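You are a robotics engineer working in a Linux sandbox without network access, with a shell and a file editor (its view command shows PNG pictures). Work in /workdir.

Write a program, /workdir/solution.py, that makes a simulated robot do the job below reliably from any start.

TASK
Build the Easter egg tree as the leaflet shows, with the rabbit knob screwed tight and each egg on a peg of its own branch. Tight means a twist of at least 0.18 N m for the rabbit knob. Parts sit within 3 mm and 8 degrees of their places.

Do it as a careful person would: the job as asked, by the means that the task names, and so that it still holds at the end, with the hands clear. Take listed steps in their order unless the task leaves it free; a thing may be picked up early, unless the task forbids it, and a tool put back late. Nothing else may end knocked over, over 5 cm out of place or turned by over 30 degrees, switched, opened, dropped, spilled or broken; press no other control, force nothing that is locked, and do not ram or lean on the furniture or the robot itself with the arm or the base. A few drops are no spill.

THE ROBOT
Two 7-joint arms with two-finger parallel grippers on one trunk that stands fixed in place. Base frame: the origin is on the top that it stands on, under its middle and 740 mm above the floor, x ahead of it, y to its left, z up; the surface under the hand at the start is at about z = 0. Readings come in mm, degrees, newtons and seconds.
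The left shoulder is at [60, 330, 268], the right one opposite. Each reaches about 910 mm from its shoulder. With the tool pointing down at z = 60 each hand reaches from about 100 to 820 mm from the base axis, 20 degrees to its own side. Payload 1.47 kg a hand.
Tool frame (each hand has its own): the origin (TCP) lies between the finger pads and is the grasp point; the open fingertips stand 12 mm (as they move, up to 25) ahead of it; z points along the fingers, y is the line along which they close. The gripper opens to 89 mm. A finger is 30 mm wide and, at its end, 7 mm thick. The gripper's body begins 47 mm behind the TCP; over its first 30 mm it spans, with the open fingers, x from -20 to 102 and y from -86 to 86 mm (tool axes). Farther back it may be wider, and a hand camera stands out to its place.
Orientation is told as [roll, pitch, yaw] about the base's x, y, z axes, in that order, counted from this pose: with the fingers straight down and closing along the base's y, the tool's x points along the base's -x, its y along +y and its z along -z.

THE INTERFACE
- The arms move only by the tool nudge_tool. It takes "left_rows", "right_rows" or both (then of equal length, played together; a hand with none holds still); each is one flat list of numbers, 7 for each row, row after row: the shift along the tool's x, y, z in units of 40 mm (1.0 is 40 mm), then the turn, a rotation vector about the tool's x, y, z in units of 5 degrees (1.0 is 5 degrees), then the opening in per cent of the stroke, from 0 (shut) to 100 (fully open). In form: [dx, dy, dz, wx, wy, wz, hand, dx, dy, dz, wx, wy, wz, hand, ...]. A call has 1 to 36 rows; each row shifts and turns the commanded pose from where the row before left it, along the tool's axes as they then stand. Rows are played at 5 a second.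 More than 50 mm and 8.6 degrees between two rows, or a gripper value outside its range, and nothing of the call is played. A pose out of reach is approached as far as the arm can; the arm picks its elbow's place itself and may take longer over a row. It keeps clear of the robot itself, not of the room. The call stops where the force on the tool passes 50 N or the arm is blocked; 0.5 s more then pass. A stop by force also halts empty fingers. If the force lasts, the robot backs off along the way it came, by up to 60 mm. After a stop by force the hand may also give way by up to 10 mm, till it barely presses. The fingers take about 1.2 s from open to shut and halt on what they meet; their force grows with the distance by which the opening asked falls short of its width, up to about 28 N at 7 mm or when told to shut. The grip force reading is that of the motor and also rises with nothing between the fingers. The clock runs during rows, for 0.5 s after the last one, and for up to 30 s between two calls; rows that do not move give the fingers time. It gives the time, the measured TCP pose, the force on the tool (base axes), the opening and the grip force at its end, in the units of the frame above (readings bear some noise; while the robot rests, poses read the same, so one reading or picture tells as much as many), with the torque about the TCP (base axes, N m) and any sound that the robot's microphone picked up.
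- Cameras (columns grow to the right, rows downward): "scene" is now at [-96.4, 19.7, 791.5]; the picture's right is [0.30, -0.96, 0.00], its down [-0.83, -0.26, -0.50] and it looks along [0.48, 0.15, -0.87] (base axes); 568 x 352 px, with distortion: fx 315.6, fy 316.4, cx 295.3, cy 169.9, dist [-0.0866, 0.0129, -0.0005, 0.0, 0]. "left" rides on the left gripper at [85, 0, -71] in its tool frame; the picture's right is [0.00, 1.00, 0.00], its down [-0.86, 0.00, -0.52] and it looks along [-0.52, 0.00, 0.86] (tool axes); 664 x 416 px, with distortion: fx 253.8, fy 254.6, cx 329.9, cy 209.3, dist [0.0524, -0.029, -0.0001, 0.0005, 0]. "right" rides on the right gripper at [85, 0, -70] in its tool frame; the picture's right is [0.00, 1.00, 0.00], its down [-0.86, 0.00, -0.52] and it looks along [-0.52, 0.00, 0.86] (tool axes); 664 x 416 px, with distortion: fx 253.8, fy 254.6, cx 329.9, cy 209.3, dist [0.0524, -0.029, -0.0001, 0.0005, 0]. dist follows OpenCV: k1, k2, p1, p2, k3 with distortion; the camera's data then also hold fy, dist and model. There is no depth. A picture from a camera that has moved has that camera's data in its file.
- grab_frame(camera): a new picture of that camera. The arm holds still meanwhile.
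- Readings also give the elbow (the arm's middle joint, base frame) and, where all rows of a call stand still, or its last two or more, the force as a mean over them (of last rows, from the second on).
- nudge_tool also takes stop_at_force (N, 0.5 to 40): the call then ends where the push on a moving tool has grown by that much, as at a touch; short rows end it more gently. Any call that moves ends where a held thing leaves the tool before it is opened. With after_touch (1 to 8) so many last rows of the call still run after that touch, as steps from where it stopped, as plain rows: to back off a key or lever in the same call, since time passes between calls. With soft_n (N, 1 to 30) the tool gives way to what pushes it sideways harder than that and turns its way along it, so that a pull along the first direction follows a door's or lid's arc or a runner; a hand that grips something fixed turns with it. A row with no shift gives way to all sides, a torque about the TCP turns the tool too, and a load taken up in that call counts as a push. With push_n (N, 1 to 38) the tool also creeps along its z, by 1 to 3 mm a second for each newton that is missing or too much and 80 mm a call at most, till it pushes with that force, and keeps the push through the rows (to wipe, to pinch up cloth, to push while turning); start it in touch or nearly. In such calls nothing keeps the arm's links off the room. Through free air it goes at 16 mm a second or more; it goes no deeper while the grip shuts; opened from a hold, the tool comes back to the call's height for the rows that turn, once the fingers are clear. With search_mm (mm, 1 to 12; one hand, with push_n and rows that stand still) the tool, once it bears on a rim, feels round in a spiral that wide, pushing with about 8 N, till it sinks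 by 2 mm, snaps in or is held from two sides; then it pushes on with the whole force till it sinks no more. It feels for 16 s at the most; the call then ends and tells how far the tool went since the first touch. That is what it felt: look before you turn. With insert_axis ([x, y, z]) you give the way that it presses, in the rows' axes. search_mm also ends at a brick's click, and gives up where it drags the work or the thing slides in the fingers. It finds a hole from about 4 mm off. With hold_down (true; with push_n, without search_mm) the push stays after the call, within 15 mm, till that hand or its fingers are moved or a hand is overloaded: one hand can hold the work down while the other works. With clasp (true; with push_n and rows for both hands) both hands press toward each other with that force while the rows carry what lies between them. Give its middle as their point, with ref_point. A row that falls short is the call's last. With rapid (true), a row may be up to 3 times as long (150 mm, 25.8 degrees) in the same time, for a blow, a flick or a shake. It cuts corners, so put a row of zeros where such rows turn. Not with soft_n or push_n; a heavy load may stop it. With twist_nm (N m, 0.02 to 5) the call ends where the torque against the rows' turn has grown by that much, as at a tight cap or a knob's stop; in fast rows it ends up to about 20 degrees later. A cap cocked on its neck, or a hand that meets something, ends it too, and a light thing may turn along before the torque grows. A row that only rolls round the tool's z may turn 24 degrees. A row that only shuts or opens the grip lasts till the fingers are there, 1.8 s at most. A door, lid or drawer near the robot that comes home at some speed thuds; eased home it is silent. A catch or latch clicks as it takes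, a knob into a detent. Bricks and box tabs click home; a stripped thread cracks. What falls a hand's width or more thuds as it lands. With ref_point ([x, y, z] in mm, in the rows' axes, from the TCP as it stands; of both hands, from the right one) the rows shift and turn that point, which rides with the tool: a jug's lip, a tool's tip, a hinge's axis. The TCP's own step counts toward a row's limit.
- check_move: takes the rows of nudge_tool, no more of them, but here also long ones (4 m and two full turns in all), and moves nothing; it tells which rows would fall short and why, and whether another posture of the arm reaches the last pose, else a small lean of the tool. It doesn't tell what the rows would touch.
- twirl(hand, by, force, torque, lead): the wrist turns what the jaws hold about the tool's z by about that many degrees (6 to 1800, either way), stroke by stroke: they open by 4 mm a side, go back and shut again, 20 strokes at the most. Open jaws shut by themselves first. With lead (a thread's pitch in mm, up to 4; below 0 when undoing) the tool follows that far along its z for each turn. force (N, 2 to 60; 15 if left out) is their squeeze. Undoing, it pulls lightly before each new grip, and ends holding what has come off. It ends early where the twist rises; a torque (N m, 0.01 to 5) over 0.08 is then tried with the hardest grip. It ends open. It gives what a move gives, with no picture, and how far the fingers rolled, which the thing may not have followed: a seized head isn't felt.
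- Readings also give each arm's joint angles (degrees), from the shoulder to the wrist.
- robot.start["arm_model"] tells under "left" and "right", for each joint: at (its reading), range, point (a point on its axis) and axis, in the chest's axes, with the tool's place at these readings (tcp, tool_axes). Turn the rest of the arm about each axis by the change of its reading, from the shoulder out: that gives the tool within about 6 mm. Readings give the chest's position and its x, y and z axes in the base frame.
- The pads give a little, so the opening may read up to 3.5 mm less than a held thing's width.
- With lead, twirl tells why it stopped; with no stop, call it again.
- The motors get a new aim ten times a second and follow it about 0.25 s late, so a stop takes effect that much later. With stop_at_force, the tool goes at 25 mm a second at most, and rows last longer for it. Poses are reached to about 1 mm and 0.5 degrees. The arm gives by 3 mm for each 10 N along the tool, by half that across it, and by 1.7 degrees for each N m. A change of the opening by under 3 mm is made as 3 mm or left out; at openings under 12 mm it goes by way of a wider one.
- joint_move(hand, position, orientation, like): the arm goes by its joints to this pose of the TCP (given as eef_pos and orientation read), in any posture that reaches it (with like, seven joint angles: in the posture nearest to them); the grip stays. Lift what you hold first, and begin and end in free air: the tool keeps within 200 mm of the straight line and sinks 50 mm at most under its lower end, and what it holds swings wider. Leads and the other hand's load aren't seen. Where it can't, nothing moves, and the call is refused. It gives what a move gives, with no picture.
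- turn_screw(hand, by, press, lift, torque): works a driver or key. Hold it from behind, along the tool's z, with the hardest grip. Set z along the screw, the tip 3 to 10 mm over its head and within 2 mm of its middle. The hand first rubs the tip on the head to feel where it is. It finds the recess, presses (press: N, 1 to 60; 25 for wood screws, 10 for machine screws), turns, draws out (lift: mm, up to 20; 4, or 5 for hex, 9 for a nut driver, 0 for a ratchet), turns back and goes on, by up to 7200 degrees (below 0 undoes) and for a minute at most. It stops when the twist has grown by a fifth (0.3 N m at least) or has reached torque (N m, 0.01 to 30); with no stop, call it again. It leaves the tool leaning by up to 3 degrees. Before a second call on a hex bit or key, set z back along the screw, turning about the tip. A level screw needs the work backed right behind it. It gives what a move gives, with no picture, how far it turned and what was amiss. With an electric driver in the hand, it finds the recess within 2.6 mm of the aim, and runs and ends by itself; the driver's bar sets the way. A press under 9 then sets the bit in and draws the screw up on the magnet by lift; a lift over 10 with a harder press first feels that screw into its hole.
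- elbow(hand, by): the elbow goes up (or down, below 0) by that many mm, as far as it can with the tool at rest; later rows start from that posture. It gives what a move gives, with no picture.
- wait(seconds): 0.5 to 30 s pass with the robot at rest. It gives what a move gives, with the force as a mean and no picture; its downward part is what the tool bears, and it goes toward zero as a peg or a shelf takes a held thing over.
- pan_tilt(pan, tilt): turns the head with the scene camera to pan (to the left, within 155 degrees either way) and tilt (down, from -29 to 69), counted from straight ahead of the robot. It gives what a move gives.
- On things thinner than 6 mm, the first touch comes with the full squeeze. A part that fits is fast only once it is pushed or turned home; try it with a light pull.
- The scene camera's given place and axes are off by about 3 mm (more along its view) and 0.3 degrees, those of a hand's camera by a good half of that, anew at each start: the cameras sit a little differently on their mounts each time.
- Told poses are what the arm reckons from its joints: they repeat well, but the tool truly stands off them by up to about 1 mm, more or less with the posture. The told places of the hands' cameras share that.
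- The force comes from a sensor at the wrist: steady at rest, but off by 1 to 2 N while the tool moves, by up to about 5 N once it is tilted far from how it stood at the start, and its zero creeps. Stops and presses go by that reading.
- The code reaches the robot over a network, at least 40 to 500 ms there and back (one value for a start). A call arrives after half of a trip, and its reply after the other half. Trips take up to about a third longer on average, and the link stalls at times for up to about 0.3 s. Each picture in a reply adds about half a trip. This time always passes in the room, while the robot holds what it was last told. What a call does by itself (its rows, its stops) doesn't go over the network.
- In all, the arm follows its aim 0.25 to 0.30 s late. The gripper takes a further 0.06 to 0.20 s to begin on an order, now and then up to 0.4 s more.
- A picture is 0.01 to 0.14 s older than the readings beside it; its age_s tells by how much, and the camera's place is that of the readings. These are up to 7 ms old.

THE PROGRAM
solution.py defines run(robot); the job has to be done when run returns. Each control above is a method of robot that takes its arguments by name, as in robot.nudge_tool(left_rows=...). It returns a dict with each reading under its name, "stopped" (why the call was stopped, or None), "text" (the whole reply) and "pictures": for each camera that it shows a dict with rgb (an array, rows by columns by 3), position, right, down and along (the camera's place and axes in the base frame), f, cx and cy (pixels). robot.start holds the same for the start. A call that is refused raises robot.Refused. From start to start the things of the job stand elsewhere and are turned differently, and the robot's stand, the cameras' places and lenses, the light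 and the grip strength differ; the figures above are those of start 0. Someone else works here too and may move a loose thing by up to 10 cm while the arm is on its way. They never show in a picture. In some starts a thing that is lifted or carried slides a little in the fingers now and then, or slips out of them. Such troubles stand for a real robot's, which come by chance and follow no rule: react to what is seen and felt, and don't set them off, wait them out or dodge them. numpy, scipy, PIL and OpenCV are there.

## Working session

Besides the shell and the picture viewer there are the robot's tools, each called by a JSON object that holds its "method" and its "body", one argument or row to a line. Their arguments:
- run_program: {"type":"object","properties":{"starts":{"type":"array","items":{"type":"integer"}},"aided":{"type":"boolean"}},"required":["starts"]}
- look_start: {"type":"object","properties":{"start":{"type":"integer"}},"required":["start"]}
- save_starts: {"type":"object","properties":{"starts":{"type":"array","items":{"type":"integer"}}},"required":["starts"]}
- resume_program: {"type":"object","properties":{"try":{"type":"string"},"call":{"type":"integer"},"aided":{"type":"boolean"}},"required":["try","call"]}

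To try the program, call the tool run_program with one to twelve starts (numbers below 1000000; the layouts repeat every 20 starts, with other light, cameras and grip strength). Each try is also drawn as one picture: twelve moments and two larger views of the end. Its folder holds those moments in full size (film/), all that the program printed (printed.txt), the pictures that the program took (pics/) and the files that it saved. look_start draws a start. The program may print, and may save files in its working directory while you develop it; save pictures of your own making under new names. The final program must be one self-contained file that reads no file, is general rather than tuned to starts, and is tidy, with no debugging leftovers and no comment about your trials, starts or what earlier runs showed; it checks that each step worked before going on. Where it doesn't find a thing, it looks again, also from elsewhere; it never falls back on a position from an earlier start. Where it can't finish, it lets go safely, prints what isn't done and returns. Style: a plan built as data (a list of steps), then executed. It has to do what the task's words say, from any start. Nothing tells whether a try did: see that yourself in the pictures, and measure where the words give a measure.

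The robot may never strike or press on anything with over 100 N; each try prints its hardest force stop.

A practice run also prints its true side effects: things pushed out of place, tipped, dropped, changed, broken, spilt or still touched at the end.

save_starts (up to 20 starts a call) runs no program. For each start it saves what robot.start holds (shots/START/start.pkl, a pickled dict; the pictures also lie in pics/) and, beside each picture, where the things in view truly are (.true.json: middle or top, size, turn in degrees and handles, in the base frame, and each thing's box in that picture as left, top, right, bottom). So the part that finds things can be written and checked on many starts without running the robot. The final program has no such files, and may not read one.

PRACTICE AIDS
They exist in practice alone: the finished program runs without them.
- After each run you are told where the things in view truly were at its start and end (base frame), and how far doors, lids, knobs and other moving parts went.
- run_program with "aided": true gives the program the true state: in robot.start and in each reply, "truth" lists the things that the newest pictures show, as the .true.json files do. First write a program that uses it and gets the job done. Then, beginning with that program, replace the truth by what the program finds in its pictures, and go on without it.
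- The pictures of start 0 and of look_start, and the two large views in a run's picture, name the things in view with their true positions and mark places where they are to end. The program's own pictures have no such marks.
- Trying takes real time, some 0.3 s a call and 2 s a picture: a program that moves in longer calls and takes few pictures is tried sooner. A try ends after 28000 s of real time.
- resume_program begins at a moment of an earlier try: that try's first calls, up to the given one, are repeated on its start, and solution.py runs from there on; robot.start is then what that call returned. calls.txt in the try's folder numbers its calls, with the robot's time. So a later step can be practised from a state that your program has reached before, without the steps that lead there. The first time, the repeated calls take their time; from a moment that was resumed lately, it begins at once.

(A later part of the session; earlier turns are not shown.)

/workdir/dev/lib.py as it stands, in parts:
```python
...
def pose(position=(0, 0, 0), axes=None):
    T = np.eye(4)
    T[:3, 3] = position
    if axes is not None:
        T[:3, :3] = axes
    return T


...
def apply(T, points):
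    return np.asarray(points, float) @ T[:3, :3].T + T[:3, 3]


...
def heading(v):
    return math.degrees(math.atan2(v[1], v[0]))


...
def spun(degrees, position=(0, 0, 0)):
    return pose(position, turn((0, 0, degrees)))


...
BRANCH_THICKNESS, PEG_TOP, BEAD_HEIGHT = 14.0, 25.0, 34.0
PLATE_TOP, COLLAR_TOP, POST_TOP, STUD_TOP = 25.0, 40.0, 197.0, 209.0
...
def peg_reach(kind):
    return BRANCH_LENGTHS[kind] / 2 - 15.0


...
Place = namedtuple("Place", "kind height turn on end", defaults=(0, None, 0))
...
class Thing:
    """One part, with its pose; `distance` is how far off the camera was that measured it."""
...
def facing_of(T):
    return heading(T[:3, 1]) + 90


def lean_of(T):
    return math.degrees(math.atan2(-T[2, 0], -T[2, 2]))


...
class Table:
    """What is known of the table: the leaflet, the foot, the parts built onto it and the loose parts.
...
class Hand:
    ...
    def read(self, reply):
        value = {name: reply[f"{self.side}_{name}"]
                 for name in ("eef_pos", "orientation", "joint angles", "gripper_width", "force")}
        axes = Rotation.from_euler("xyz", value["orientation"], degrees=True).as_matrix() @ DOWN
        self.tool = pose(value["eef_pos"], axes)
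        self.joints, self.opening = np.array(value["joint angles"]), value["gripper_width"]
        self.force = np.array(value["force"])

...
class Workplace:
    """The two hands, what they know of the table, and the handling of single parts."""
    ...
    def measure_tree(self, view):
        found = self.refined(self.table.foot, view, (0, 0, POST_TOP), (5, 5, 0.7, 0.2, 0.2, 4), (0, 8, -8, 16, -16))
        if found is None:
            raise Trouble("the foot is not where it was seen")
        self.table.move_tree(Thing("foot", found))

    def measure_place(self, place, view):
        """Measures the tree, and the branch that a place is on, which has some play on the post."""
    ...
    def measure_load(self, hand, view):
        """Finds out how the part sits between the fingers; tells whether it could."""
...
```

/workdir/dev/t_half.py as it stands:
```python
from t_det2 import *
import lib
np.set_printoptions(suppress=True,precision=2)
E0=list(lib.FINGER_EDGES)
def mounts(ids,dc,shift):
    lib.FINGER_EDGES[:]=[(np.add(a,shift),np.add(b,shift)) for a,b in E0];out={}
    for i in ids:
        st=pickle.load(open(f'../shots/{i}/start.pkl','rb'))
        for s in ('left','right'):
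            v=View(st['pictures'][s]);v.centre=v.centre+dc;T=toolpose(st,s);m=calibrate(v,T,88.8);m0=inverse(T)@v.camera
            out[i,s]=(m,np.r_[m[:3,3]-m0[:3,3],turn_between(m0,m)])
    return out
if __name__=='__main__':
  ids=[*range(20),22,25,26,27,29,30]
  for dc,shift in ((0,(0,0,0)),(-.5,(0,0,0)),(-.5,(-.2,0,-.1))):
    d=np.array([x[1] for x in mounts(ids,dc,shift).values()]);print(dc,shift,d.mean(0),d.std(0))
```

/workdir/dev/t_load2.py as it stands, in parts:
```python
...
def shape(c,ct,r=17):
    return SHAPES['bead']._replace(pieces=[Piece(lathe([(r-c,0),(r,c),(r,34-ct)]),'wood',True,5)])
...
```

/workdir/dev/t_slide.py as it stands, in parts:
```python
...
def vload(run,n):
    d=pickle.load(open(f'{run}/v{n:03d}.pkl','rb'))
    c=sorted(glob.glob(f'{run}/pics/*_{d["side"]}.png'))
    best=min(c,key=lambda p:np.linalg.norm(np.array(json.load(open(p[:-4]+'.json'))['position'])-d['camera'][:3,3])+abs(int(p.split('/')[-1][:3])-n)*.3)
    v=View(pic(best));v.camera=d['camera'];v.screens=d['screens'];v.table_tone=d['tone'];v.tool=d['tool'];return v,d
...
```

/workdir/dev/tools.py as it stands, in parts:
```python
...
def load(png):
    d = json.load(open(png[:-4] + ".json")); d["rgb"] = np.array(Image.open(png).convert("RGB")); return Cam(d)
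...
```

```bash
cd /workdir/dev; cat > t_bias3.py <<'E'
"""relative error of load and target, measured anew from the saved views"""
from t_slide import *
from t_half import mounts
from collections import defaultdict
import multiprocessing as mp
np.set_printoptions(suppress=True,precision=2,linewidth=200)
class H: pass
def cases(pat):
    for run in sorted(glob.glob(f'/workdir/runs/{pat}*')):
        log=open(run+'/log.txt').read()
        for n in sorted(set(map(int,re.findall(r' R #(\d+) ',log)))&set(map(int,re.findall(r' L #(\d+) ',log)))):
            on=re.findall(r' R #%d (\w+ branch)'%n,log)
            yield run,n,(on or [None])[0]
def near(truth,kind,p):
    c=[t for t in truth if kind.split()[0]+' ' in t['name']+' ' and kind.split()[-1] in t['name']]
    return min(c,key=lambda t:np.linalg.norm(t['centre']-p)) if c else None
def one(a):
    (run,n,on),opts=a;v,d=vload(run,n);i=int(run.split('start')[1]);out=[]
    c0=v.centre.copy()
    for dc,M in opts:
        v.centre=c0+dc;v.camera=d['tool']@M[i,d['side']][0];v.maps={}
        b=Workplace.__new__(Workplace);h=H();h.tool=d['tool'];h.load=Thing(*d['load']);b.hands=[h]
        tb=b.table=Table(d['leaflet']);t=d['table'];tb.foot=Thing('foot',*t['foot'])
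        tb.built={Place(*p):Thing(p[0],T) for p,T in t['built']};tb.loose=[Thing(*x) for x in t['loose']]
        try: b.measure_tree(v)
        except Trouble: return None
        th=tb.foot;pt=np.array((0,0,POST_TOP))
        if on:
            th=next(x for x in tb.built.values() if x.kind==on)
            end=max((1,-1),key=lambda e:-np.linalg.norm((apply(th.pose,(e*peg_reach(on),0,0))-(h.tool@h.load.pose)[:3,3])[:2])) if 'egg' in h.load.kind else 0
            b.measure_place(Place(h.load.kind,14,0,on,end),v);pt=np.array((end*peg_reach(on),0,PEG_TOP))
        if not b.measure_load(h,v): return None
        T=h.tool@h.load.pose;c=apply(T,(0,0,h.load.shape.height/2));tl=near(d['truth'],h.load.kind,c);tt=near(d['truth'],th.kind,th.middle)
        if tl is None or tt is None or np.linalg.norm(c-tl['centre'])>6: return None
        yaw=min((tt['yaw']+k for k in (0,180,-180,360,-360)),key=lambda y:abs(y-heading(th.pose[:3,0])))
        true=apply(spun(yaw,(*tt['centre'][:2],0)),pt)
        R=spun(facing_of(h.tool))[:3,:3];el=(c-tl['centre'])@R;et=((apply(th.pose,pt)-true)@R)[:2]
        out.append(np.r_[el[:2]-et,el,et])
    return (h.load.shape.family,abs(lean_of(h.tool))>15,i,d['side'][0]),np.array(out)
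if __name__=='__main__':
    C=list(cases(sys.argv[1]));ids=sorted({int(r.split('start')[1]) for r,_,_ in C})
    O=eval(sys.argv[2]);opts=[(dc,mounts(ids,dc,sh)) for dc,sh in O]
    with mp.Pool(2) as p: R=[r for r in p.map(one,[(c,opts) for c in C]) if r]
    pickle.dump(R,open('bias3.pkl','wb'))
    for k,o in enumerate(O):
        print(o);A=defaultdict(list)
        for key,x in R: A[key[:2]].append(x[k]);A['all',0].append(x[k])
        for key,x in sorted(A.items()): x=np.array(x);print('  ',key,len(x),'rel',x[:,:2].mean(0),x[:,:2].std(0),'load',x[:,2:5].mean(0),'target',x[:,5:].mean(0))
E
time python3 t_bias3.py 023 "[(0,(0,0,0)),(-.5,(0,0,0)),(-.5,(-.2,0,-.1))]"
```

```text
(0, (0, 0, 0))
   ('all', 0) 79 rel [-0.49 -0.16] [0.8 0.6] load [0.4  0.18 0.03] target [0.88 0.34]
   ('bead', False) 4 rel [-0.66 -0.29] [0.57 0.36] load [ 0.26  0.18 -0.33] target [0.93 0.47]
   ('bead', True) 12 rel [ 0.23 -0.03] [1.02 0.42] load [ 0.66  0.18 -0.06] target [0.43 0.21]
   ('branch', False) 22 rel [-0.62 -0.64] [0.77 0.54] load [ 0.61  0.2  -0.1 ] target [1.22 0.84]
   ('egg', False) 39 rel [-0.64  0.09] [0.63 0.53] load [0.25 0.14 0.17] target [0.89 0.04]
   ('egg', True) 1 rel [ 0.35 -0.17] [0. 0.] load [-0.25  0.8   0.8 ] target [-0.6   0.97]
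   ('knob', False) 1 rel [-0.44 -0.65] [0. 0.] load [-0.43  0.46 -0.94] target [0.01 1.11]
(-0.5, (0, 0, 0))
   ('all', 0) 79 rel [-0.36 -0.02] [0.79 0.56] load [0.36 0.15 0.04] target [0.72 0.17]
   ('bead', False) 4 rel [-0.72 -0.21] [0.44 0.36] load [ 0.14  0.15 -0.42] target [0.86 0.36]
   ('bead', True) 12 rel [ 0.37 -0.  ] [0.96 0.4 ] load [0.65 0.16 0.  ] target [0.28 0.16]
   ('branch', False) 22 rel [-0.35 -0.35] [0.76 0.56] load [ 0.58  0.13 -0.06] target [0.93 0.48]
   ('egg', False) 39 rel [-0.55  0.19] [0.65 0.53] load [0.21 0.13 0.16] target [ 0.76 -0.06]
   ('egg', True) 1 rel [-0.49 -0.1 ] [0. 0.] load [-0.32  0.79  0.78] target [0.17 0.9 ]
   ('knob', False) 1 rel [-0.51 -0.58] [0. 0.] load [-0.55  0.45 -1.01] target [-0.04  1.03]
(-0.5, (-0.2, 0, -0.1))
   ('all', 0) 79 rel [-0.36 -0.03] [0.77 0.56] load [0.16 0.15 0.16] target [0.52 0.18]
   ('bead', False) 4 rel [-0.74 -0.22] [0.42 0.37] load [-0.08  0.15 -0.36] target [0.65 0.37]
   ('bead', True) 12 rel [0.09 0.01] [1.01 0.41] load [0.35 0.17 0.15] target [0.25 0.16]
   ('branch', False) 22 rel [-0.26 -0.35] [0.83 0.56] load [0.45 0.13 0.09] target [0.71 0.49]
   ('egg', False) 39 rel [-0.51  0.18] [0.61 0.53] load [0.01 0.13 0.26] target [ 0.52 -0.05]
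   ('egg', True) 1 rel [-0.43 -0.11] [0. 0.] load [-0.46  0.79  0.95] target [-0.03  0.91]
   ('knob', False) 1 rel [-0.48 -0.58] [0. 0.] load [-0.72  0.44 -0.89] target [-0.24  1.03]
real	0m35.875s
user	1m4.920s
sys	0m0.695s
```

```bash
cd /workdir/dev; for r in 023_start25 023_start26 023_start27 023_start29 023_start30; do echo $r; grep -E "^ (PICK|D) " ../runs/$r/log.txt | sed -E 's/ PICK #[0-9]+ t=[0-9]+ (.*) \[.*\] (left|right) c=\S+ (off=\S+) (lean=\S+).*/@\1 \3/' | tr -d '\n' | tr '@' '\n' | grep -E "\]\[" | cut -c1-260; done
python3 - <<'E'
import pickle,numpy as np
np.set_printoptions(suppress=True,precision=2,linewidth=200)
R=pickle.load(open('/workdir/dev/bias3.pkl','rb'))
for fam in ('branch','egg','bead'):
    x=np.array([v[2] for k,v in R if k[0]==fam]);print(fam,np.corrcoef(x.T)[:2])
for k,v in R:
    if k[0]=='branch': print(k,v[2])
E
```

```text
023_start25
bead off=11 D #34 True [0.5 0.2 0.7][-0.3 -0.4  1.1]
shortest branch off=0 D #124 True [-0.3  0.4  8.5][-0.2  0.2  0. ] [ 0.6 -0.1 10.1][-2.3 -0.4  0.5] [-0.4 -0.5  8.4][-0.1  0.3 -0.2] [-1.2 -0.2 -0.4]free
rabbit knob off=0 D #157 True [-0.1  0.6  5.3][ 0.   0.6 -0.3]
pink egg off=0 D #226 True [0.1 0.3 0. ][-0.4  0.   0.9]
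blue egg off=3 D #246 True [-0.3  0.4  7.3][-0.  -0.2  0.1] [ 2.3  0.2 10.9][ 0.1 -0.3  0.5] [-0.9 -0.5 -0.1][-0.2 -0.2  0.5]
yellow egg off=0 D #297 True [-0.3 -0.3  6.9][-0.1  0.4  0.5]
purple egg off=0 D #333 True [0.3 0.2 7.7][-0.4 -0.2  0.1] [ 2.2 -1.6 10.8][-0.3  0.3  0.6] [-0.8 -0.7 -0.1]free
023_start26
bead off=11 D #51 True [-0.4 -0.6 -0.5][0.2 0.  1.2]
rabbit knob off=0 D #173 True [-0.6 -0.5  5.3][ 0.2 -0.4  0.7]
pink egg off=3 D #228 True [-0.3  0.1  8. ][-0.9  0.7  0.2] [-1.6  0.4 -0. ]free
pink egg off=3 D #246 True [-0.2 -0.   7. ][-0.7 -0.4 -0.1] [-0.7 -0.7  0.3]free
blue egg off=3 D #264 True [-0.6 -0.5  8. ][-1.5 -0.2  0.2] [-1.7 -0.3 -0.1]free
blue egg off=0 D #280 True [-0.2  0.4 -0.2][0.4 0.  0.6]
yellow egg off=0 D #301 True [0.1 0.1 7.4][-0.4  0.2  0.3] [0.7 0.4 8.4][-0.6  0.4  0.5] [-1.4  0.  -0. ]free
purple egg off=0 D #334 True [ 0.1 -0.7 -0.6][ 0.1 -0.2  0.4]
023_start27
longest branch off=76 D #44 True [  0.3  -0.7 152.7][-0.4 -0.7  0.5] [ 0.6 -1.4 -0.3][-0.4 -0.1  1.2]
short branch off=42 D #113 True [-0.1 -0.7 57. ][-0.8 -1.   1.6] [-0.3 -1.3  0.2]free
shortest branch off=0 D #149 True [-0.8 -0.4  9.4][-1.3  0.1  0.8] [-1.8 -0.8 -0.1]free
rabbit knob off=0 D #180 True [-1.   0.1  4.9][-1.7 -1.3  0.9]
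pink egg off=0 D #254 True [-0.4 -0.5  7.9][-0.5 -0.   0.2] [ 0.8 -0.5  9.1][-0.6  0.4  0.4] [-1.4 -0.5  0. ]free
blue egg off=3 D #270 True [ 0.  -0.2 -0.4][-0.3 -0.1  0.4]
blue egg off=0 D #287 True [-0.3  0.3  6.9][-0.5 -0.1 -0.3]
yellow egg off=0 D #308 True [ 0.3 -0.1  7.4][-0.4  0.2  0.1] [ 2.5  0.4 10.3][-0.1 -0.2  0.5] [-1.3 -0.1 -0.8]free
purple egg off=3 D #345 True [1.  0.4 9.9][-0.1 -0.1  0.6] [ 0.9 -0.1  9.8][-0.1 -0.2  0.9] [-1.2  0.3 -0.5]free
purple egg off=0 D #362 True [ 0.5 -0.2 -0.1][-0.1 -0.1  0.7]
023_start29
bead off=11 D #43 True [  0.8   0.8 139.1][-0.5  0.2  0.8] [  1.4   0.7 138.9][-0.1 -0.1  0.4] [-1.8 -0.1  0.2]free
bead off=0 D #115 True [-0.2 -0.  41.6][ 0.   0.  -0.3] [ 1.1 -0.  42.5][-0.1 -0.  -0.2] [-1.8 -0.4  0.2]free
shortest branch off=0 D #147 True [-1.8  0.4  9.5][-2.5 -0.3  1.7] [-2.6 -0.2 -0.5]free
rabbit knob off=0 D #180 True [-0.8 -0.4  5.6][ 0.2 -0.9 -0.5]
pink egg off=3 D #258 True [-0.   0.2  8.3][-0.8  0.1  0.2] [1.  0.3 9.7][-0.9 -0.5  0.6] [-0.5  0.   7.4][-1.1  0.7 -0.4] [-1.7  1.6  9.3][-0.  -0.4  0.3] [-0.5 -0.3 -0.1]free
purple egg off=0 D #346 True [-0.   0.2  7.3][-0.   0.2 -0.3] [0.5 0.  7.9][-0.9 -0.1  0.1] [-0.2  0.2  0.2]free
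023_start30
longest branch off=88 D #53 True [  0.6  -0.1 152.3][ 0.2 -0.  -0.3] [ 1.2 -0.2 -0.5]free
rabbit knob off=0 D #171 True [-0.6 -0.5  5.7][ 0.2 -0.2  0.3]
pink egg off=3 D #224 True [-0.7  0.2  5.6][-0.   0.2  0.6]
pink egg off=3 D #245 True [-0.5  0.4  7.4][-0.   0.3  0.2] [ 3.4  1.  10.8][0.3 0.  0.3] [-1.  -0.3 -0.2][0.2 0.5 1.2]
blue egg off=3 D #268 True [-0.2 -0.5  9.2][-0.5 -0.   0.8] [ 0.9  0.4 10.2][-1.1 -0.2  0.1] [-0.6 -0.3  8.7][-0.2 -0.1  0.1] [-2.  -0.3 -0.1][ 0.3 -0.   0.5]
blue egg off=3 D #288 True [0.7 0.1 9.2][-0.2  0.  -0.1] [ 0.8 -0.1  8.5][-0.1 -0.4  0. ] [-1.6  0.1 -0.4][0.1 0.1 0.9]
purple egg off=0 D #358 True [0.1 0.7 8.1][-0.6 -0.2  0.4] [ 2.2 -0.2 10.4][-0.2 -0.1  0.8] [-1.  -0.7 -0.8]free
branch [[ 1.    0.06  0.32  0.33  0.13 -0.87  0.16]
 [ 0.06  1.   -0.13 -0.09 -0.   -0.13 -0.8 ]]
egg [[ 1.   -0.27  0.54  0.12  0.15 -0.61  0.29]
 [-0.27  1.   -0.13  0.01 -0.2   0.18 -0.77]]
bead [[ 1.   -0.04  0.84 -0.06  0.45 -0.27 -0.02]
 [-0.04  1.    0.01  0.73  0.08  0.09 -0.3 ]]
('branch', False, 22, 'r') [ 0.   -0.19  0.41  0.54 -0.59  0.41  0.73]
('branch', False, 22, 'l') [-0.49 -0.42  0.22 -0.58  0.34  0.71 -0.16]
('branch', False, 25, 'l') [-0.56  0.44  0.63  0.35  0.04  1.19 -0.1 ]
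('branch', False, 25, 'l') [-0.33  0.14 -0.14 -0.29  0.08  0.19 -0.43]
('branch', False, 25, 'l') [-0.79  0.19  0.45 -0.53  0.47  1.24 -0.71]
('branch', False, 25, 'l') [-0.3  -0.16  0.18 -0.38 -0.11  0.48 -0.22]
('branch', False, 26, 'l') [ 0.71 -0.11  0.82  0.42 -0.12  0.11  0.53]
('branch', False, 26, 'l') [-0.32 -0.77 -0.3   0.59 -0.96  0.02  1.36]
('branch', False, 26, 'r') [ 1.   -0.68  0.7  -0.33  1.01 -0.3   0.35]
('branch', False, 26, 'l') [ 0.36 -0.29  0.31  0.46 -0.66 -0.05  0.76]
('branch', False, 27, 'l') [ 0.2  -1.33  0.83 -0.17  0.68  0.63  1.16]
('branch', False, 27, 'l') [-0.26 -1.08  0.5   0.23 -0.19  0.76  1.31]
('branch', False, 27, 'l') [ 0.24 -0.81  1.05  0.45  0.8   0.81  1.26]
('branch', False, 27, 'l') [-1.87 -1.35  0.08  0.3   0.02  1.96  1.65]
('branch', False, 29, 'r') [ 0.07 -0.14  0.66 -0.12 -0.61  0.6   0.02]
('branch', False, 29, 'l') [-0.38  0.89  0.72 -0.14  0.65  1.1  -1.03]
('branch', False, 29, 'r') [-0.97  0.12  0.69  0.    0.49  1.66 -0.11]
('branch', False, 29, 'r') [-2.58 -0.98  0.76 -0.31 -0.04  3.34  0.67]
('branch', False, 30, 'r') [ 0.95 -0.45  0.88  1.27  0.57 -0.07  1.71]
('branch', False, 30, 'l') [ 0.68 -0.7   0.94  0.6  -0.07  0.27  1.29]
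('branch', False, 30, 'l') [-0.29 -0.36  0.02 -0.14  0.46  0.31  0.22]
('branch', False, 30, 'l') [-0.79  0.23 -0.5   0.69 -0.35  0.29  0.45]
```

```bash
cd /workdir/dev; for r in 25 26 27; do echo == $r; grep -nE "knob" ../runs/023_start$r/log.txt | grep -v "^[0-9]*: [LRC] " | sed -E 's/   seen .*(rabbit knob [^;]*).*/ seen \1/' | cut -c1-170 | awk '!s[substr($0,index($0,":"))]++' | head -30; python3 - <<E
import json
for s in ('scene','left','right'):
    for t in json.load(open('../shots/$r/pics/000_%s.true.json'%s))['things']:
        if 'knob' in t['name']: print(s,t['centre'])
E
done
```

```text
== 25
1: seen rabbit knob 457.8 -161.6 lying
2: seen rabbit knob 449.7 -156.7 lying
3: seen rabbit knob 450.4 -157.9 lying
283:Setback in step 'screw on rabbit knob': no rabbit knob is in sight
290: seen rabbit knob 457.3 -161.7 lying
292: PICK #131 t=324 rabbit knob [ 457. -162.   16.] left c=6.1 off=-18 lean=-55 roll=-113>-90 J3=-0 aside=60 to [172. -80.  30.]
297: seen rabbit knob 450.4 -157.2 lying
318: PICK #144 t=361 rabbit knob [155. -85.  14.] left c=2.8 off=0 lean=-0 roll=47>51 J3=-0 aside=60 to [393. 119. 228.]
325: seen rabbit knob 155.5 -85.2
426:Done: screw on rabbit knob
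== 26
1: seen rabbit knob 204.1 -46.6 lying
10: seen rabbit knob 204.5 -46.6 lying
13: seen rabbit knob 203.3 -46.0 lying
164: seen rabbit knob 206.6 -50.5 lying
304: PICK #138 t=344 rabbit knob [207. -51.  16.] left c=5.9 off=-18 lean=-55 roll=32>-101 J3=0 aside=60 to [ 148. -110.   30.]
311: seen rabbit knob 177.3 -100.6 lying
312:Setback in step 'screw on rabbit knob': the rabbit knob is not where it was seen
316: seen rabbit knob 177.2 -100.6 lying
324: PICK #147 t=367 rabbit knob [ 177. -101.   16.] left c=4.7 off=-18 lean=-55 roll=19>-6 J3=-0 aside=60 to [ 300. -293.   30.]
329: seen rabbit knob 176.1 -102.2 lying
350: PICK #160 t=403 rabbit knob [ 305. -311.   14.] left c=2.6 off=0 lean=-0 roll=39>48 J3=-0 aside=60 to [374.  72. 228.]
357: seen rabbit knob 306.6 -307.2
458:Done: screw on rabbit knob
== 27
1: seen rabbit knob 443.8 -45.6 lying
2: seen rabbit knob 449.0 -53.0 lying
3: seen rabbit knob 447.2 -53.2 lying
21: seen rabbit knob 449.1 -52.2 lying
42: PICK #19 t=49 rabbit knob [449. -52.  16.] left c=7.8 off=-19 lean=-60 roll=-4>-39 J3=-43 aside=60 to [ 385. -392.   29.]
50: seen rabbit knob 471.9 -116.7 lying
51:Setback in step 'make room': the rabbit knob is not where it was seen
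332: PICK #152 t=405 rabbit knob [ 472. -117.   16.] right c=6.3 off=-18 lean=-55 roll=-82>-86 J3=-0 aside=60 to [ 500. -243.   30.]
361: PICK #167 t=448 rabbit knob [ 505. -260.   14.] right c=2.6 off=0 lean=-0 roll=-39>-46 J3=-0 aside=60 to [377. 108. 228.]
368: seen rabbit knob 505.2 -258.3
469:Done: screw on rabbit knob
```

```bash
cd /workdir/dev; grep -n "Setback" ../runs/023_start29/log.txt; awk '/PICK.*purple/{f=1} f' ../runs/023_start29/log.txt | grep -v "lag \[" | cut -c1-290 | head -48
```

```text
276:Setback in step 'thread shortest branch': the fingers did not close on the shortest branch
770:Setback in step 'peg purple egg': the left hand did not arrive: stopped in row 3 (left hand): the arm was blocked (arm near the robot's body); the commanded pose is now the measured one
807:Setback in step 'peg purple egg': the right hand did not arrive: out of reach
 PICK #328 t=1074 purple egg [ 361. -338.   22.] right c=2.7 off=0 lean=-0 roll=-28>-36 J3=-0 aside=60 to [297. -33. 234.]
  #329 t=1079 nudge l n=9  p=[349.9, -110.5, 359.7] o=[0.3, -0.2, 88.7] F=[-0.9, 0.1, 0.2] M=[0.01, -0.13, 0.0] w=52.8 q=[56, 11, 0, 82, 0, 88, -35] 
  #330 t=1083 joint l n=0  p=[275.1, 702.9, 389.9] o=[0.1, 0.1, -120.0] F=[-0.9, 0.3, 0.3] M=[-0.02, -0.11, -0.01] w=52.8 q=[-59, -8, -1, 99, 0, 89, 0] 
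  #331 t=1086 joint r n=0  p=[360.4, -338.8, 359.8] o=[0.0, 0.0, 150.0] F=[0.0, 0.0, -0.3] M=[0.0, 0.0, 0.0] w=53.1 q=[-2, -34, 0, 126, 0, 88, 28] 
  #332 t=1090 nudge r n=12  p=[361.1, -337.3, 110.3] o=[0.0, 0.0, 150.0] F=[0.2, -0.2, -0.2] M=[0.04, 0.01, -0.01] w=88.8 q=[-2, -22, 1, 160, 0, 42, 28] 
  #333 picture right
   seen purple egg 360.5 -338.0; purple egg 158.9 -333.7
  #334 t=1094 nudge r n=4  p=[361.1, -337.6, 90.5] o=[0.0, 0.0, 150.0] F=[0.4, -0.3, -0.3] M=[0.05, 0.05, 0.0] w=52.8 q=[-2, -19, 1, 161, 0, 37, 28] 
  #335 t=1098 nudge r n=12 {'stop_at_force': 5} p=[360.4, -338.2, 35.7] o=[0.0, 0.0, 150.0] F=[0.5, 0.0, -0.2] M=[0.01, 0.05, 0.0] w=52.8 q=[-2, -7, 1, 163, 0, 24, 28] 
  #336 t=1100 nudge r n=2  p=[360.4, -338.3, 35.9] o=[0.0, 0.0, 150.0] F=[0.5, -0.1, 0.1] M=[0.01, 0.08, 0.0] w=37.0 q=[-2, -7, 1, 163, 0, 24, 28] 
  #337 t=1102 nudge r n=5  p=[360.2, -339.4, 110.3] o=[0.0, 0.0, 150.0] F=[0.5, 0.0, -0.6] M=[0.01, 0.07, 0.0] w=37.0 q=[-2, -22, 1, 160, 0, 42, 28] 
  #338 t=1108 nudge r n=22  p=[297.1, -34.0, 267.0] o=[-0.1, 0.0, -164.2] F=[0.4, -0.3, -0.5] M=[0.06, 0.05, 0.0] w=37.0 q=[20, -22, 28, 129, 10, 70, 26] 
  #339 picture right
 R #339 foot s=0.97 n=63 k=1 moved [ 1.2 -0.6] -0.1 err [1.9 1.7] -0.4
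 R #339 shortest branch s=0.80 n=122 k=3 moved [ 1.9 -0.2] -1.9 err [1.1 0.3] -0.4
 L #339 load s=0.90 n=87 k=1 moved [-0.6 -0.1  0.1 -0.1 -0.3  0. ] err [ 0.5 -0.1  0. ] tilt 0 vs 0.3
  #340 t=1110 nudge r n=2  p=[301.1, -33.2, 262.8] o=[0.1, 0.4, -164.2] F=[0.4, 0.0, -0.7] M=[0.02, 0.04, 0.0] w=37.0 q=[20, -21, 28, 130, 10, 69, 26] 
  #341 t=1112 nudge r n=5 {'stop_at_force': 4} p=[300.5, -32.8, 249.9] o=[0.0, 0.4, -164.2] F=[0.5, -0.4, -0.4] M=[0.07, 0.05, 0.0] w=37.0 q=[20, -20, 28, 131, 10, 67, 27] 
  #342 t=1115 nudge r n=16 {'stop_at_force': 3.0} p=[300.6, -32.3, 241.3] o=[-0.1, -0.1, -164.2] F=[0.4, -0.2, -0.7] M=[0.02, 0.06, 0.0] w=37.0 q=[20, -20, 28, 132, 10, 66, 26] stopped in row 10 (right hand): TOUCH
  #343 t=1117 nudge r n=3  p=[303.0, -33.1, 245.7] o=[0.0, 0.4, -164.3] F=[0.6, 0.0, -0.7] M=[0.01, 0.07, 0.0] w=37.0 q=[20, -20, 28, 132, 10, 66, 26] 
  #344 t=1119 nudge r n=13 {'stop_at_force': 3.0} p=[301.1, -32.3, 241.9] o=[0.0, 0.4, -164.3] F=[-0.2, -0.3, -0.6] M=[0.02, 0.01, 0.0] w=37.0 q=[20, -20, 28, 132, 10, 66, 27] stopped in row 6 (right hand): TOUCH
  #345 t=1121 nudge r n=3  p=[300.2, -33.4, 246.5] o=[0.0, 0.5, -164.3] F=[0.5, -0.2, -0.6] M=[0.04, 0.06, 0.0] w=37.0 q=[20, -20, 28, 132, 10, 66, 26] 
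  #346 t=1125 nudge r n=13 {'stop_at_force': 3.0} p=[300.4, -32.3, 234.2] o=[-0.1, -0.1, -164.3] F=[0.6, 0.0, -0.8] M=[-0.01, 0.05, 0.0] w=37.0 q=[20, -19, 28, 133, 10, 64, 27] 
 D #346 True [-0.   0.2  7.3][-0.   0.2 -0.3] [0.5 0.  7.9][-0.9 -0.1  0.1] [-0.2  0.2  0.2]free
  #347 t=1127 nudge r n=2  p=[300.3, -32.3, 234.3] o=[-0.1, -0.1, -164.3] F=[0.3, 0.0, -0.4] M=[0.01, 0.04, 0.0] w=53.1 q=[20, -19, 28, 133, 10, 64, 27] 
  #348 t=1129 nudge r n=4  p=[300.4, -32.5, 282.2] o=[-0.1, 0.0, -164.3] F=[0.4, -0.3, -0.3] M=[0.06, 0.05, 0.0] w=53.1 q=[20, -21, 27, 127, 10, 73, 26] 
  #349 picture right
 C #349 purple egg s=0.97 n=67 k=1 colour 1.00 contrast 1.00 share 0.91 dz 0.9
Done: peg purple egg
 STATE 349 peg
 PICK #349 t=1129 purple egg [ 159. -334.   22.] left c=6.4 off=8 lean=30 roll=96>75 J3=0 aside=135 to [407. -31. 232.]
  #350 t=1133 nudge r n=8  p=[300.2, -33.6, 360.9] o=[-0.1, -0.1, -164.3] F=[0.2, 0.1, -0.5] M=[0.0, 0.01, -0.01] w=53.1 q=[19, -21, 26, 114, 9, 86, 27] 
  #351 t=1137 joint r n=0  p=[-244.2, -633.7, 390.1] o=[0.1, -0.1, 45.0] F=[0.2, 0.0, -0.6] M=[0.01, 0.03, 0.0] w=53.1 q=[-130, -8, -4, 99, -1, 89, 0] 
  #352 t=1142 joint l n=0  p=[219.9, -185.6, 360.4] o=[0.0, 0.1, -157.0] F=[-0.7, 0.1, 0.0] M=[0.0, -0.1, -0.01] w=52.8 q=[70, 13, 3, 78, -1, 88, 96] 
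  #353 t=1147 nudge l n=20  p=[166.9, -331.7, 106.8] o=[0.2, -29.9, -165.1] F=[-0.5, 0.4, 0.0] M=[-0.04, -0.06, 0.03] w=88.8 q=[65, 49, 10, 69, 24, 66, 76] 
  #354 picture left
   seen purple egg 159.9 -333.6
  #355 t=1151 nudge l n=4  p=[168.0, -331.6, 106.7] o=[0.2, -29.9, -165.1] F=[-0.7, 0.2, -0.1] M=[0.0, -0.08, 0.02] w=52.8 q=[65, 49, 10, 69, 24, 66, 76] stops so far: 1 | stopped in row 3 (left hand): the arm was blocked (arm near the robot's body); the commanded pose is now the measured 
* #355 stops so far: 1 | stopped in row 3 (left hand): the arm was blocked (arm near the robot's body); the commanded pose is now the measured one
Setback in step 'peg purple egg': the left hand did not arrive: stopped in row 3 (left hand): the arm was blocked (arm near the robot's body); the commanded pose is now the measured one
 STATE 355 recover
  #356 picture left
 C #356 purple egg none colour 0.00 contrast 0.00 share 0.00 dz 0.0
   seen purple egg 159.8 -333.5
  #357 t=1157 nudge l n=20  p=[221.0, -185.1, 359.6] o=[0.0, -0.3, -156.9] F=[-0.7, 0.1, 0.0] M=[0.01, -0.11, -0.01] w=52.8 q=[70, 13, 3, 79, 0, 88, 96] stops so far: 1
* #357 stops so far: 1
  #358 t=1162 joint l n=0  p=[275.1, 702.3, 390.2] o=[-0.1, 0.0, -120.1] F=[-0.7, 0.2, 0.1] M=[0.0, -0.1, -0.01] w=52.8 q=[-59, -8, -1, 99, 0, 89, 0] stops so far: 1
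* #358 stops so far: 1
```

```bash
cd /workdir/dev; awk '/STATE 355/{f=1} f' ../runs/023_start29/log.txt | grep -v "lag \[\|^\* " | cut -c1-250 | sed -n 8,60p; grep -n "seen\|Setback" ../runs/023_start25/log.txt | cut -c1-260 | head -22
```

```text
  #360 t=1167 pan_t r n=0 {'pan': 0, 'tilt': 62} p=[273.6, -702.7, 390.3] o=[-0.1, 0.1, 120.0] F=[0.0, 0.2, -0.6] M=[0.0, 0.0, 0.0] w=53.1 q=[-61, -8, 0, 99, 0, 89, 0] stops so far: 1
  #361 picture scene
   seen purple egg 159.8 -333.5
 STATE 361 peg
 PICK #361 t=1167 purple egg [ 160. -333.   22.] right c=9.0 off=8 lean=30 roll=-12>-12 J3=-0 aside=60 to [407. -31. 232.]
  #362 t=1172 joint r n=0  p=[349.4, -346.1, 360.0] o=[0.0, 0.1, 165.0] F=[0.2, -0.1, -0.2] M=[0.04, 0.02, 0.0] w=53.1 q=[-3, -36, 0, 127, 0, 89, 12] stops so far: 1
  #363 t=1177 nudge r n=18  p=[166.9, -334.9, 107.1] o=[-0.2, -30.2, 165.2] F=[0.3, -0.2, -0.4] M=[0.06, 0.09, -0.01] w=88.8 q=[-5, -39, -5, 171, 1, 78, 7] stops so far: 1
  #364 picture right
   seen purple egg 160.3 -333.2
  #365 t=1181 nudge r n=4  p=[166.9, -334.9, 86.9] o=[-0.2, -30.2, 165.2] F=[0.1, -0.1, -0.3] M=[0.06, 0.05, -0.01] w=52.8 q=[-5, -35, -5, 172, 1, 72, 6] stops so far: 1
  #366 t=1184 nudge r n=12 {'stop_at_force': 5} p=[168.8, -335.0, 34.5] o=[0.2, -29.7, 165.0] F=[-0.1, 0.0, -0.4] M=[0.05, 0.05, 0.0] w=52.8 q=[-4, -21, -6, 175, 1, 56, 6] stops so far: 1
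  #367 t=1187 nudge r n=2  p=[168.8, -335.1, 34.7] o=[0.2, -29.7, 164.9] F=[0.0, -0.1, -0.1] M=[0.06, 0.06, 0.0] w=37.3 q=[-4, -21, -6, 175, 1, 56, 6] stops so far: 1
  #368 t=1188 nudge r n=5  p=[168.7, -335.1, 41.8] o=[0.2, -29.7, 164.9] F=[-0.1, -0.1, -0.7] M=[0.06, 0.04, -0.02] w=37.3 q=[-4, -23, -5, 175, 1, 58, 6] right hand out of reach, approached as far as the arm can: row 1 (row 1: the arm would meet the 
Setback in step 'peg purple egg': the right hand did not arrive: out of reach
 STATE 368 recover
  #369 t=1190 nudge r n=3  p=[168.8, -335.1, 41.8] o=[0.2, -29.7, 164.9] F=[0.0, -0.1, -0.6] M=[0.06, 0.05, -0.02] w=37.3 q=[-4, -23, -5, 175, 1, 58, 6] right hand out of reach, approached as far as the arm can: row 1 (row 1: the arm would meet the r
  #370 picture right
   seen 
  #371 t=1194 nudge r n=12  p=[288.7, -260.1, 94.6] o=[0.1, -30.0, 180.0] F=[-0.1, -0.4, -0.8] M=[0.08, 0.04, -0.02] w=37.3 q=[8, -7, 4, 148, 7, 68, 8] stops so far: 1
  #372 picture right
 L #372 load s=0.82 n=92 k=1 moved [-1.3 -0.   1.2  0.2 -0.6 -0.1] err [-0.5 -0.3  0.6] tilt 1 vs 1.0
  #373 t=1197 nudge r n=4  p=[289.5, -260.2, 55.7] o=[0.1, -29.4, 180.0] F=[0.1, 0.0, -0.4] M=[0.03, 0.04, 0.02] w=37.3 q=[8, -1, 4, 150, 7, 60, 7] stops so far: 1
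  #374 t=1201 nudge r n=10 {'stop_at_force': 2.5} p=[290.5, -259.5, 35.1] o=[0.0, -28.7, 179.9] F=[0.1, 0.2, 0.0] M=[0.04, 0.06, 0.0] w=37.3 q=[8, 3, 4, 150, 7, 55, 7] stops so far: 1 | stopped in row 10 (right hand): TOUCH
  #375 t=1202 nudge r n=2  p=[290.5, -259.6, 35.0] o=[0.1, -28.7, 179.9] F=[0.1, 0.1, -0.2] M=[0.03, 0.04, 0.01] w=52.8 q=[8, 3, 4, 150, 7, 55, 7] stops so far: 1
  #376 t=1205 nudge r n=5  p=[291.2, -259.4, 110.0] o=[0.0, -28.7, 179.9] F=[-0.3, 0.2, -0.6] M=[0.02, 0.02, 0.02] w=52.8 q=[8, -10, 4, 148, 7, 70, 8] stops so far: 1
  #377 t=1208 nudge r n=13  p=[338.4, -246.2, 360.0] o=[-0.3, -0.1, 179.8] F=[-0.1, 0.2, -0.5] M=[0.0, -0.03, -0.01] w=52.8 q=[8, -36, 6, 127, 4, 89, 13] stops so far: 1
  #378 t=1211 joint r n=0  p=[275.0, -703.0, 390.6] o=[-0.2, 0.1, 119.8] F=[0.0, 0.1, -0.7] M=[0.01, 0.0, 0.0] w=52.8 q=[-59, -8, -1, 99, 0, 89, 0] stops so far: 1
  #379 t=1213 pan_t r n=0 {'pan': 0, 'tilt': 62} p=[275.2, -702.9, 389.9] o=[-0.2, 0.2, 119.9] F=[0.1, 0.4, -0.4] M=[-0.04, 0.02, 0.0] w=52.8 q=[-59, -8, -1, 99, 0, 89, 0] stops so far: 1
  #380 picture scene
   seen purple egg 280.0 -260.0
 STATE 380 peg
 PICK #380 t=1213 purple egg [ 280. -260.   22.] left c=0.9 off=0 lean=-0 roll=10>16 J3=0 aside=60 to [400. -35. 234.]
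  #381 t=1218 joint l n=0  p=[248.3, -176.5, 360.9] o=[0.0, -0.1, 119.9] F=[-0.9, 0.1, 0.8] M=[0.0, -0.13, -0.01] w=52.8 q=[68, 14, 2, 78, 0, 88, 10] stops so far: 1
  #382 t=1222 nudge l n=13  p=[280.5, -259.8, 109.2] o=[0.1, -0.1, 119.9] F=[-0.9, 0.1, 0.3] M=[0.01, -0.12, -0.01] w=88.8 q=[68, 38, 2, 84, -1, 59, 10] stops so far: 1
  #383 picture left
   seen purple egg 281.6 -260.3
  #384 t=1226 nudge l n=4  p=[282.6, -259.4, 89.6] o=[0.1, -0.1, 120.0] F=[-0.5, 0.1, 0.3] M=[0.0, -0.07, -0.02] w=52.8 q=[68, 39, 2, 84, -1, 56, 10] stops so far: 1
  #385 t=1229 nudge l n=12 {'stop_at_force': 5} p=[282.2, -260.1, 35.4] o=[0.1, -0.1, 120.0] F=[-0.6, 0.1, 0.2] M=[0.0, -0.09, -0.02] w=52.8 q=[68, 44, 2, 86, -2, 50, 10] stops so far: 1
  #386 t=1231 nudge l n=2  p=[281.6, -260.1, 35.5] o=[-0.3, 0.1, 119.9] F=[-0.4, 0.3, 0.5] M=[-0.02, -0.08, -0.02] w=37.6 q=[68, 44, 2, 86, -2, 50, 10] stops so far: 1
  #387 t=1233 nudge l n=5  p=[281.5, -260.3, 109.5] o=[-0.3, 0.1, 119.9] F=[-0.8, 0.2, 0.4] M=[-0.01, -0.12, -0.02] w=37.6 q=[68, 38, 2, 83, -2, 59, 10] stops so far: 1
  #388 t=1238 nudge l n=16  p=[400.0, -33.7, 265.9] o=[0.1, 0.0, 148.7] F=[-0.8, 0.2, 0.1] M=[-0.01, -0.12, -0.02] w=37.6 q=[52, 4, -6, 106, 1, 70, 15] stops so far: 1
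  #389 picture left
 R #389 foot s=0.97 n=68 k=1 moved [-0.9 -2.4] 0.1 err [ 0.9 -0.7] -0.2
 R #389 shortest branch s=0.88 n=51 k=1 moved [1.  0.7] 0.6 err [ 1.2 -1.4] 0.3
 L #389 load s=0.95 n=87 k=1 moved [-0.3  0.   0.3  0.  -0.3  0. ] err [-0.1  0.3  0.1] tilt 0 vs 0.5
  #390 t=1240 nudge l n=2  p=[399.9, -34.9, 261.5] o=[-0.1, 0.4, 148.6] F=[-0.6, 0.3, 0.3] M=[-0.02, -0.09, -0.02] w=37.6 q=[52, 4, -6, 107, 0, 69, 16] stops so far: 1
  #391 t=1242 nudge l n=5 {'stop_at_force': 4} p=[400.2, -36.0, 249.0] o=[-0.1, 0.4, 148.7] F=[-0.6, 0.3, 0.2] M=[-0.03, -0.08, -0.01] w=37.6 q=[52, 5, -5, 108, 0, 67, 16] stops so far: 1
  #392 t=1246 nudge l n=16 {'stop_at_force': 3.0} p=[399.9, -36.4, 233.5] o=[-0.7, 0.6, 149.1] F=[-1.1, 0.4, 1.5] M=[-0.01, -0.08, -0.01] w=37.6 q=[52, 5, -5, 110, 0, 64, 17] stops so far: 1
 D #392 True [ 0.1 -0.3 -0.3]free
  #393 t=1248 nudge l n=2  p=[400.0, -36.3, 232.5] o=[-0.7, 0.6, 149.0] F=[-0.7, 0.2, 0.5] M=[-0.01, -0.09, -0.02] w=52.8 q=[52, 5, -5, 110, 0, 64, 16] stops so far: 1
  #394 t=1250 nudge l n=4  p=[400.6, -36.3, 280.4] o=[-0.4, 0.3, 149.1] F=[-0.8, 0.2, 0.3] M=[-0.02, -0.11, -0.02] w=52.8 q=[52, 4, -5, 104, 0, 72, 16] stops so far: 1
  #395 picture left
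 C #395 purple egg s=1.00 n=69 k=1 colour 1.00 contrast 1.00 share 1.00 dz 1.4
1:   seen pink egg 307.1 -135.6; pink egg 372.1 -212.9; blue egg 168.3 -219.2; blue egg 369.5 -279.5; yellow egg 276.3 -202.6; yellow egg 385.8 -483.2; purple egg 450.6 -303.8; purple egg 585.3 -356.7; longest branch 393.7 261.0; short branch 244.5 66.2; rabbi
2:   seen pink egg 301.9 -132.7; pink egg 366.4 -209.3; blue egg 362.7 -275.1; yellow egg 271.1 -199.2; purple egg 443.3 -298.8; purple egg 577.0 -350.0; longest branch 387.4 261.7; long branch 370.9 436.7; shortest branch 431.9 317.6; rabbit knob 449.7 -156.7
3:   seen pink egg 302.3 -133.9; pink egg 366.5 -210.6; blue egg 363.2 -276.5; yellow egg 271.5 -200.5; yellow egg 380.0 -477.8; purple egg 443.9 -299.8; purple egg 577.8 -352.2; rabbit knob 450.4 -157.9 lying; bead 277.4 -59.1; bead 353.9 -41.7; bead 308.3 -3
8:   seen pink egg 302.3 -133.9; pink egg 366.5 -210.6; blue egg 168.2 -219.0; blue egg 363.2 -276.5; yellow egg 271.5 -200.5; yellow egg 380.0 -477.8; purple egg 443.9 -299.8; purple egg 577.8 -352.2; longest branch 387.4 261.7; short branch 239.0 67.4; rabbi
20:   seen longest branch 389.4 262.1; shortest branch 434.4 317.9; long branch 373.1 436.0
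57:   seen bead 354.2 -40.3; bead 277.9 -57.8
94:   seen long branch 373.1 437.3; shortest branch 434.4 317.9
131:   seen pink egg 302.4 -132.2; yellow egg 271.7 -198.4; bead 277.9 -57.8; pink egg 366.5 -210.6; short branch 239.6 67.7
168:   seen short branch 240.5 67.0
205:   seen yellow egg 381.8 -475.4; bead 309.7 -381.8; blue egg 165.3 -215.2; blue egg 364.4 -274.6; yellow egg 272.5 -198.1
242:   seen shortest branch 434.5 318.1
283:Setback in step 'screw on rabbit knob': no rabbit knob is in sight
290:   seen pink egg 302.4 -132.2; pink egg 366.5 -210.6; blue egg 165.3 -215.2; blue egg 364.4 -274.6; yellow egg 272.5 -198.1; yellow egg 381.8 -475.4; purple egg 443.9 -299.8; purple egg 577.8 -352.2; rabbit knob 457.3 -161.7 lying
297:   seen rabbit knob 450.4 -157.2 lying; purple egg 443.7 -298.4
325:   seen blue egg 166.5 -216.3; rabbit knob 155.5 -85.2
435:   seen pink egg 368.5 -208.6; pink egg 304.1 -131.9; blue egg 364.4 -274.6; blue egg 166.5 -216.3; yellow egg 273.2 -198.2
473:   seen pink egg 368.1 -210.1; blue egg 364.4 -276.1; blue egg 166.5 -216.3; yellow egg 272.7 -199.9; purple egg 445.0 -299.4
510:   seen blue egg 363.5 -275.6; yellow egg 271.8 -199.2; purple egg 445.0 -299.4; yellow egg 381.8 -475.4
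556:   seen blue egg 166.6 -216.0; yellow egg 273.3 -199.1
594:   seen yellow egg 272.9 -199.8
632:   seen yellow egg 381.7 -475.6
669:   seen purple egg 445.4 -298.2
```

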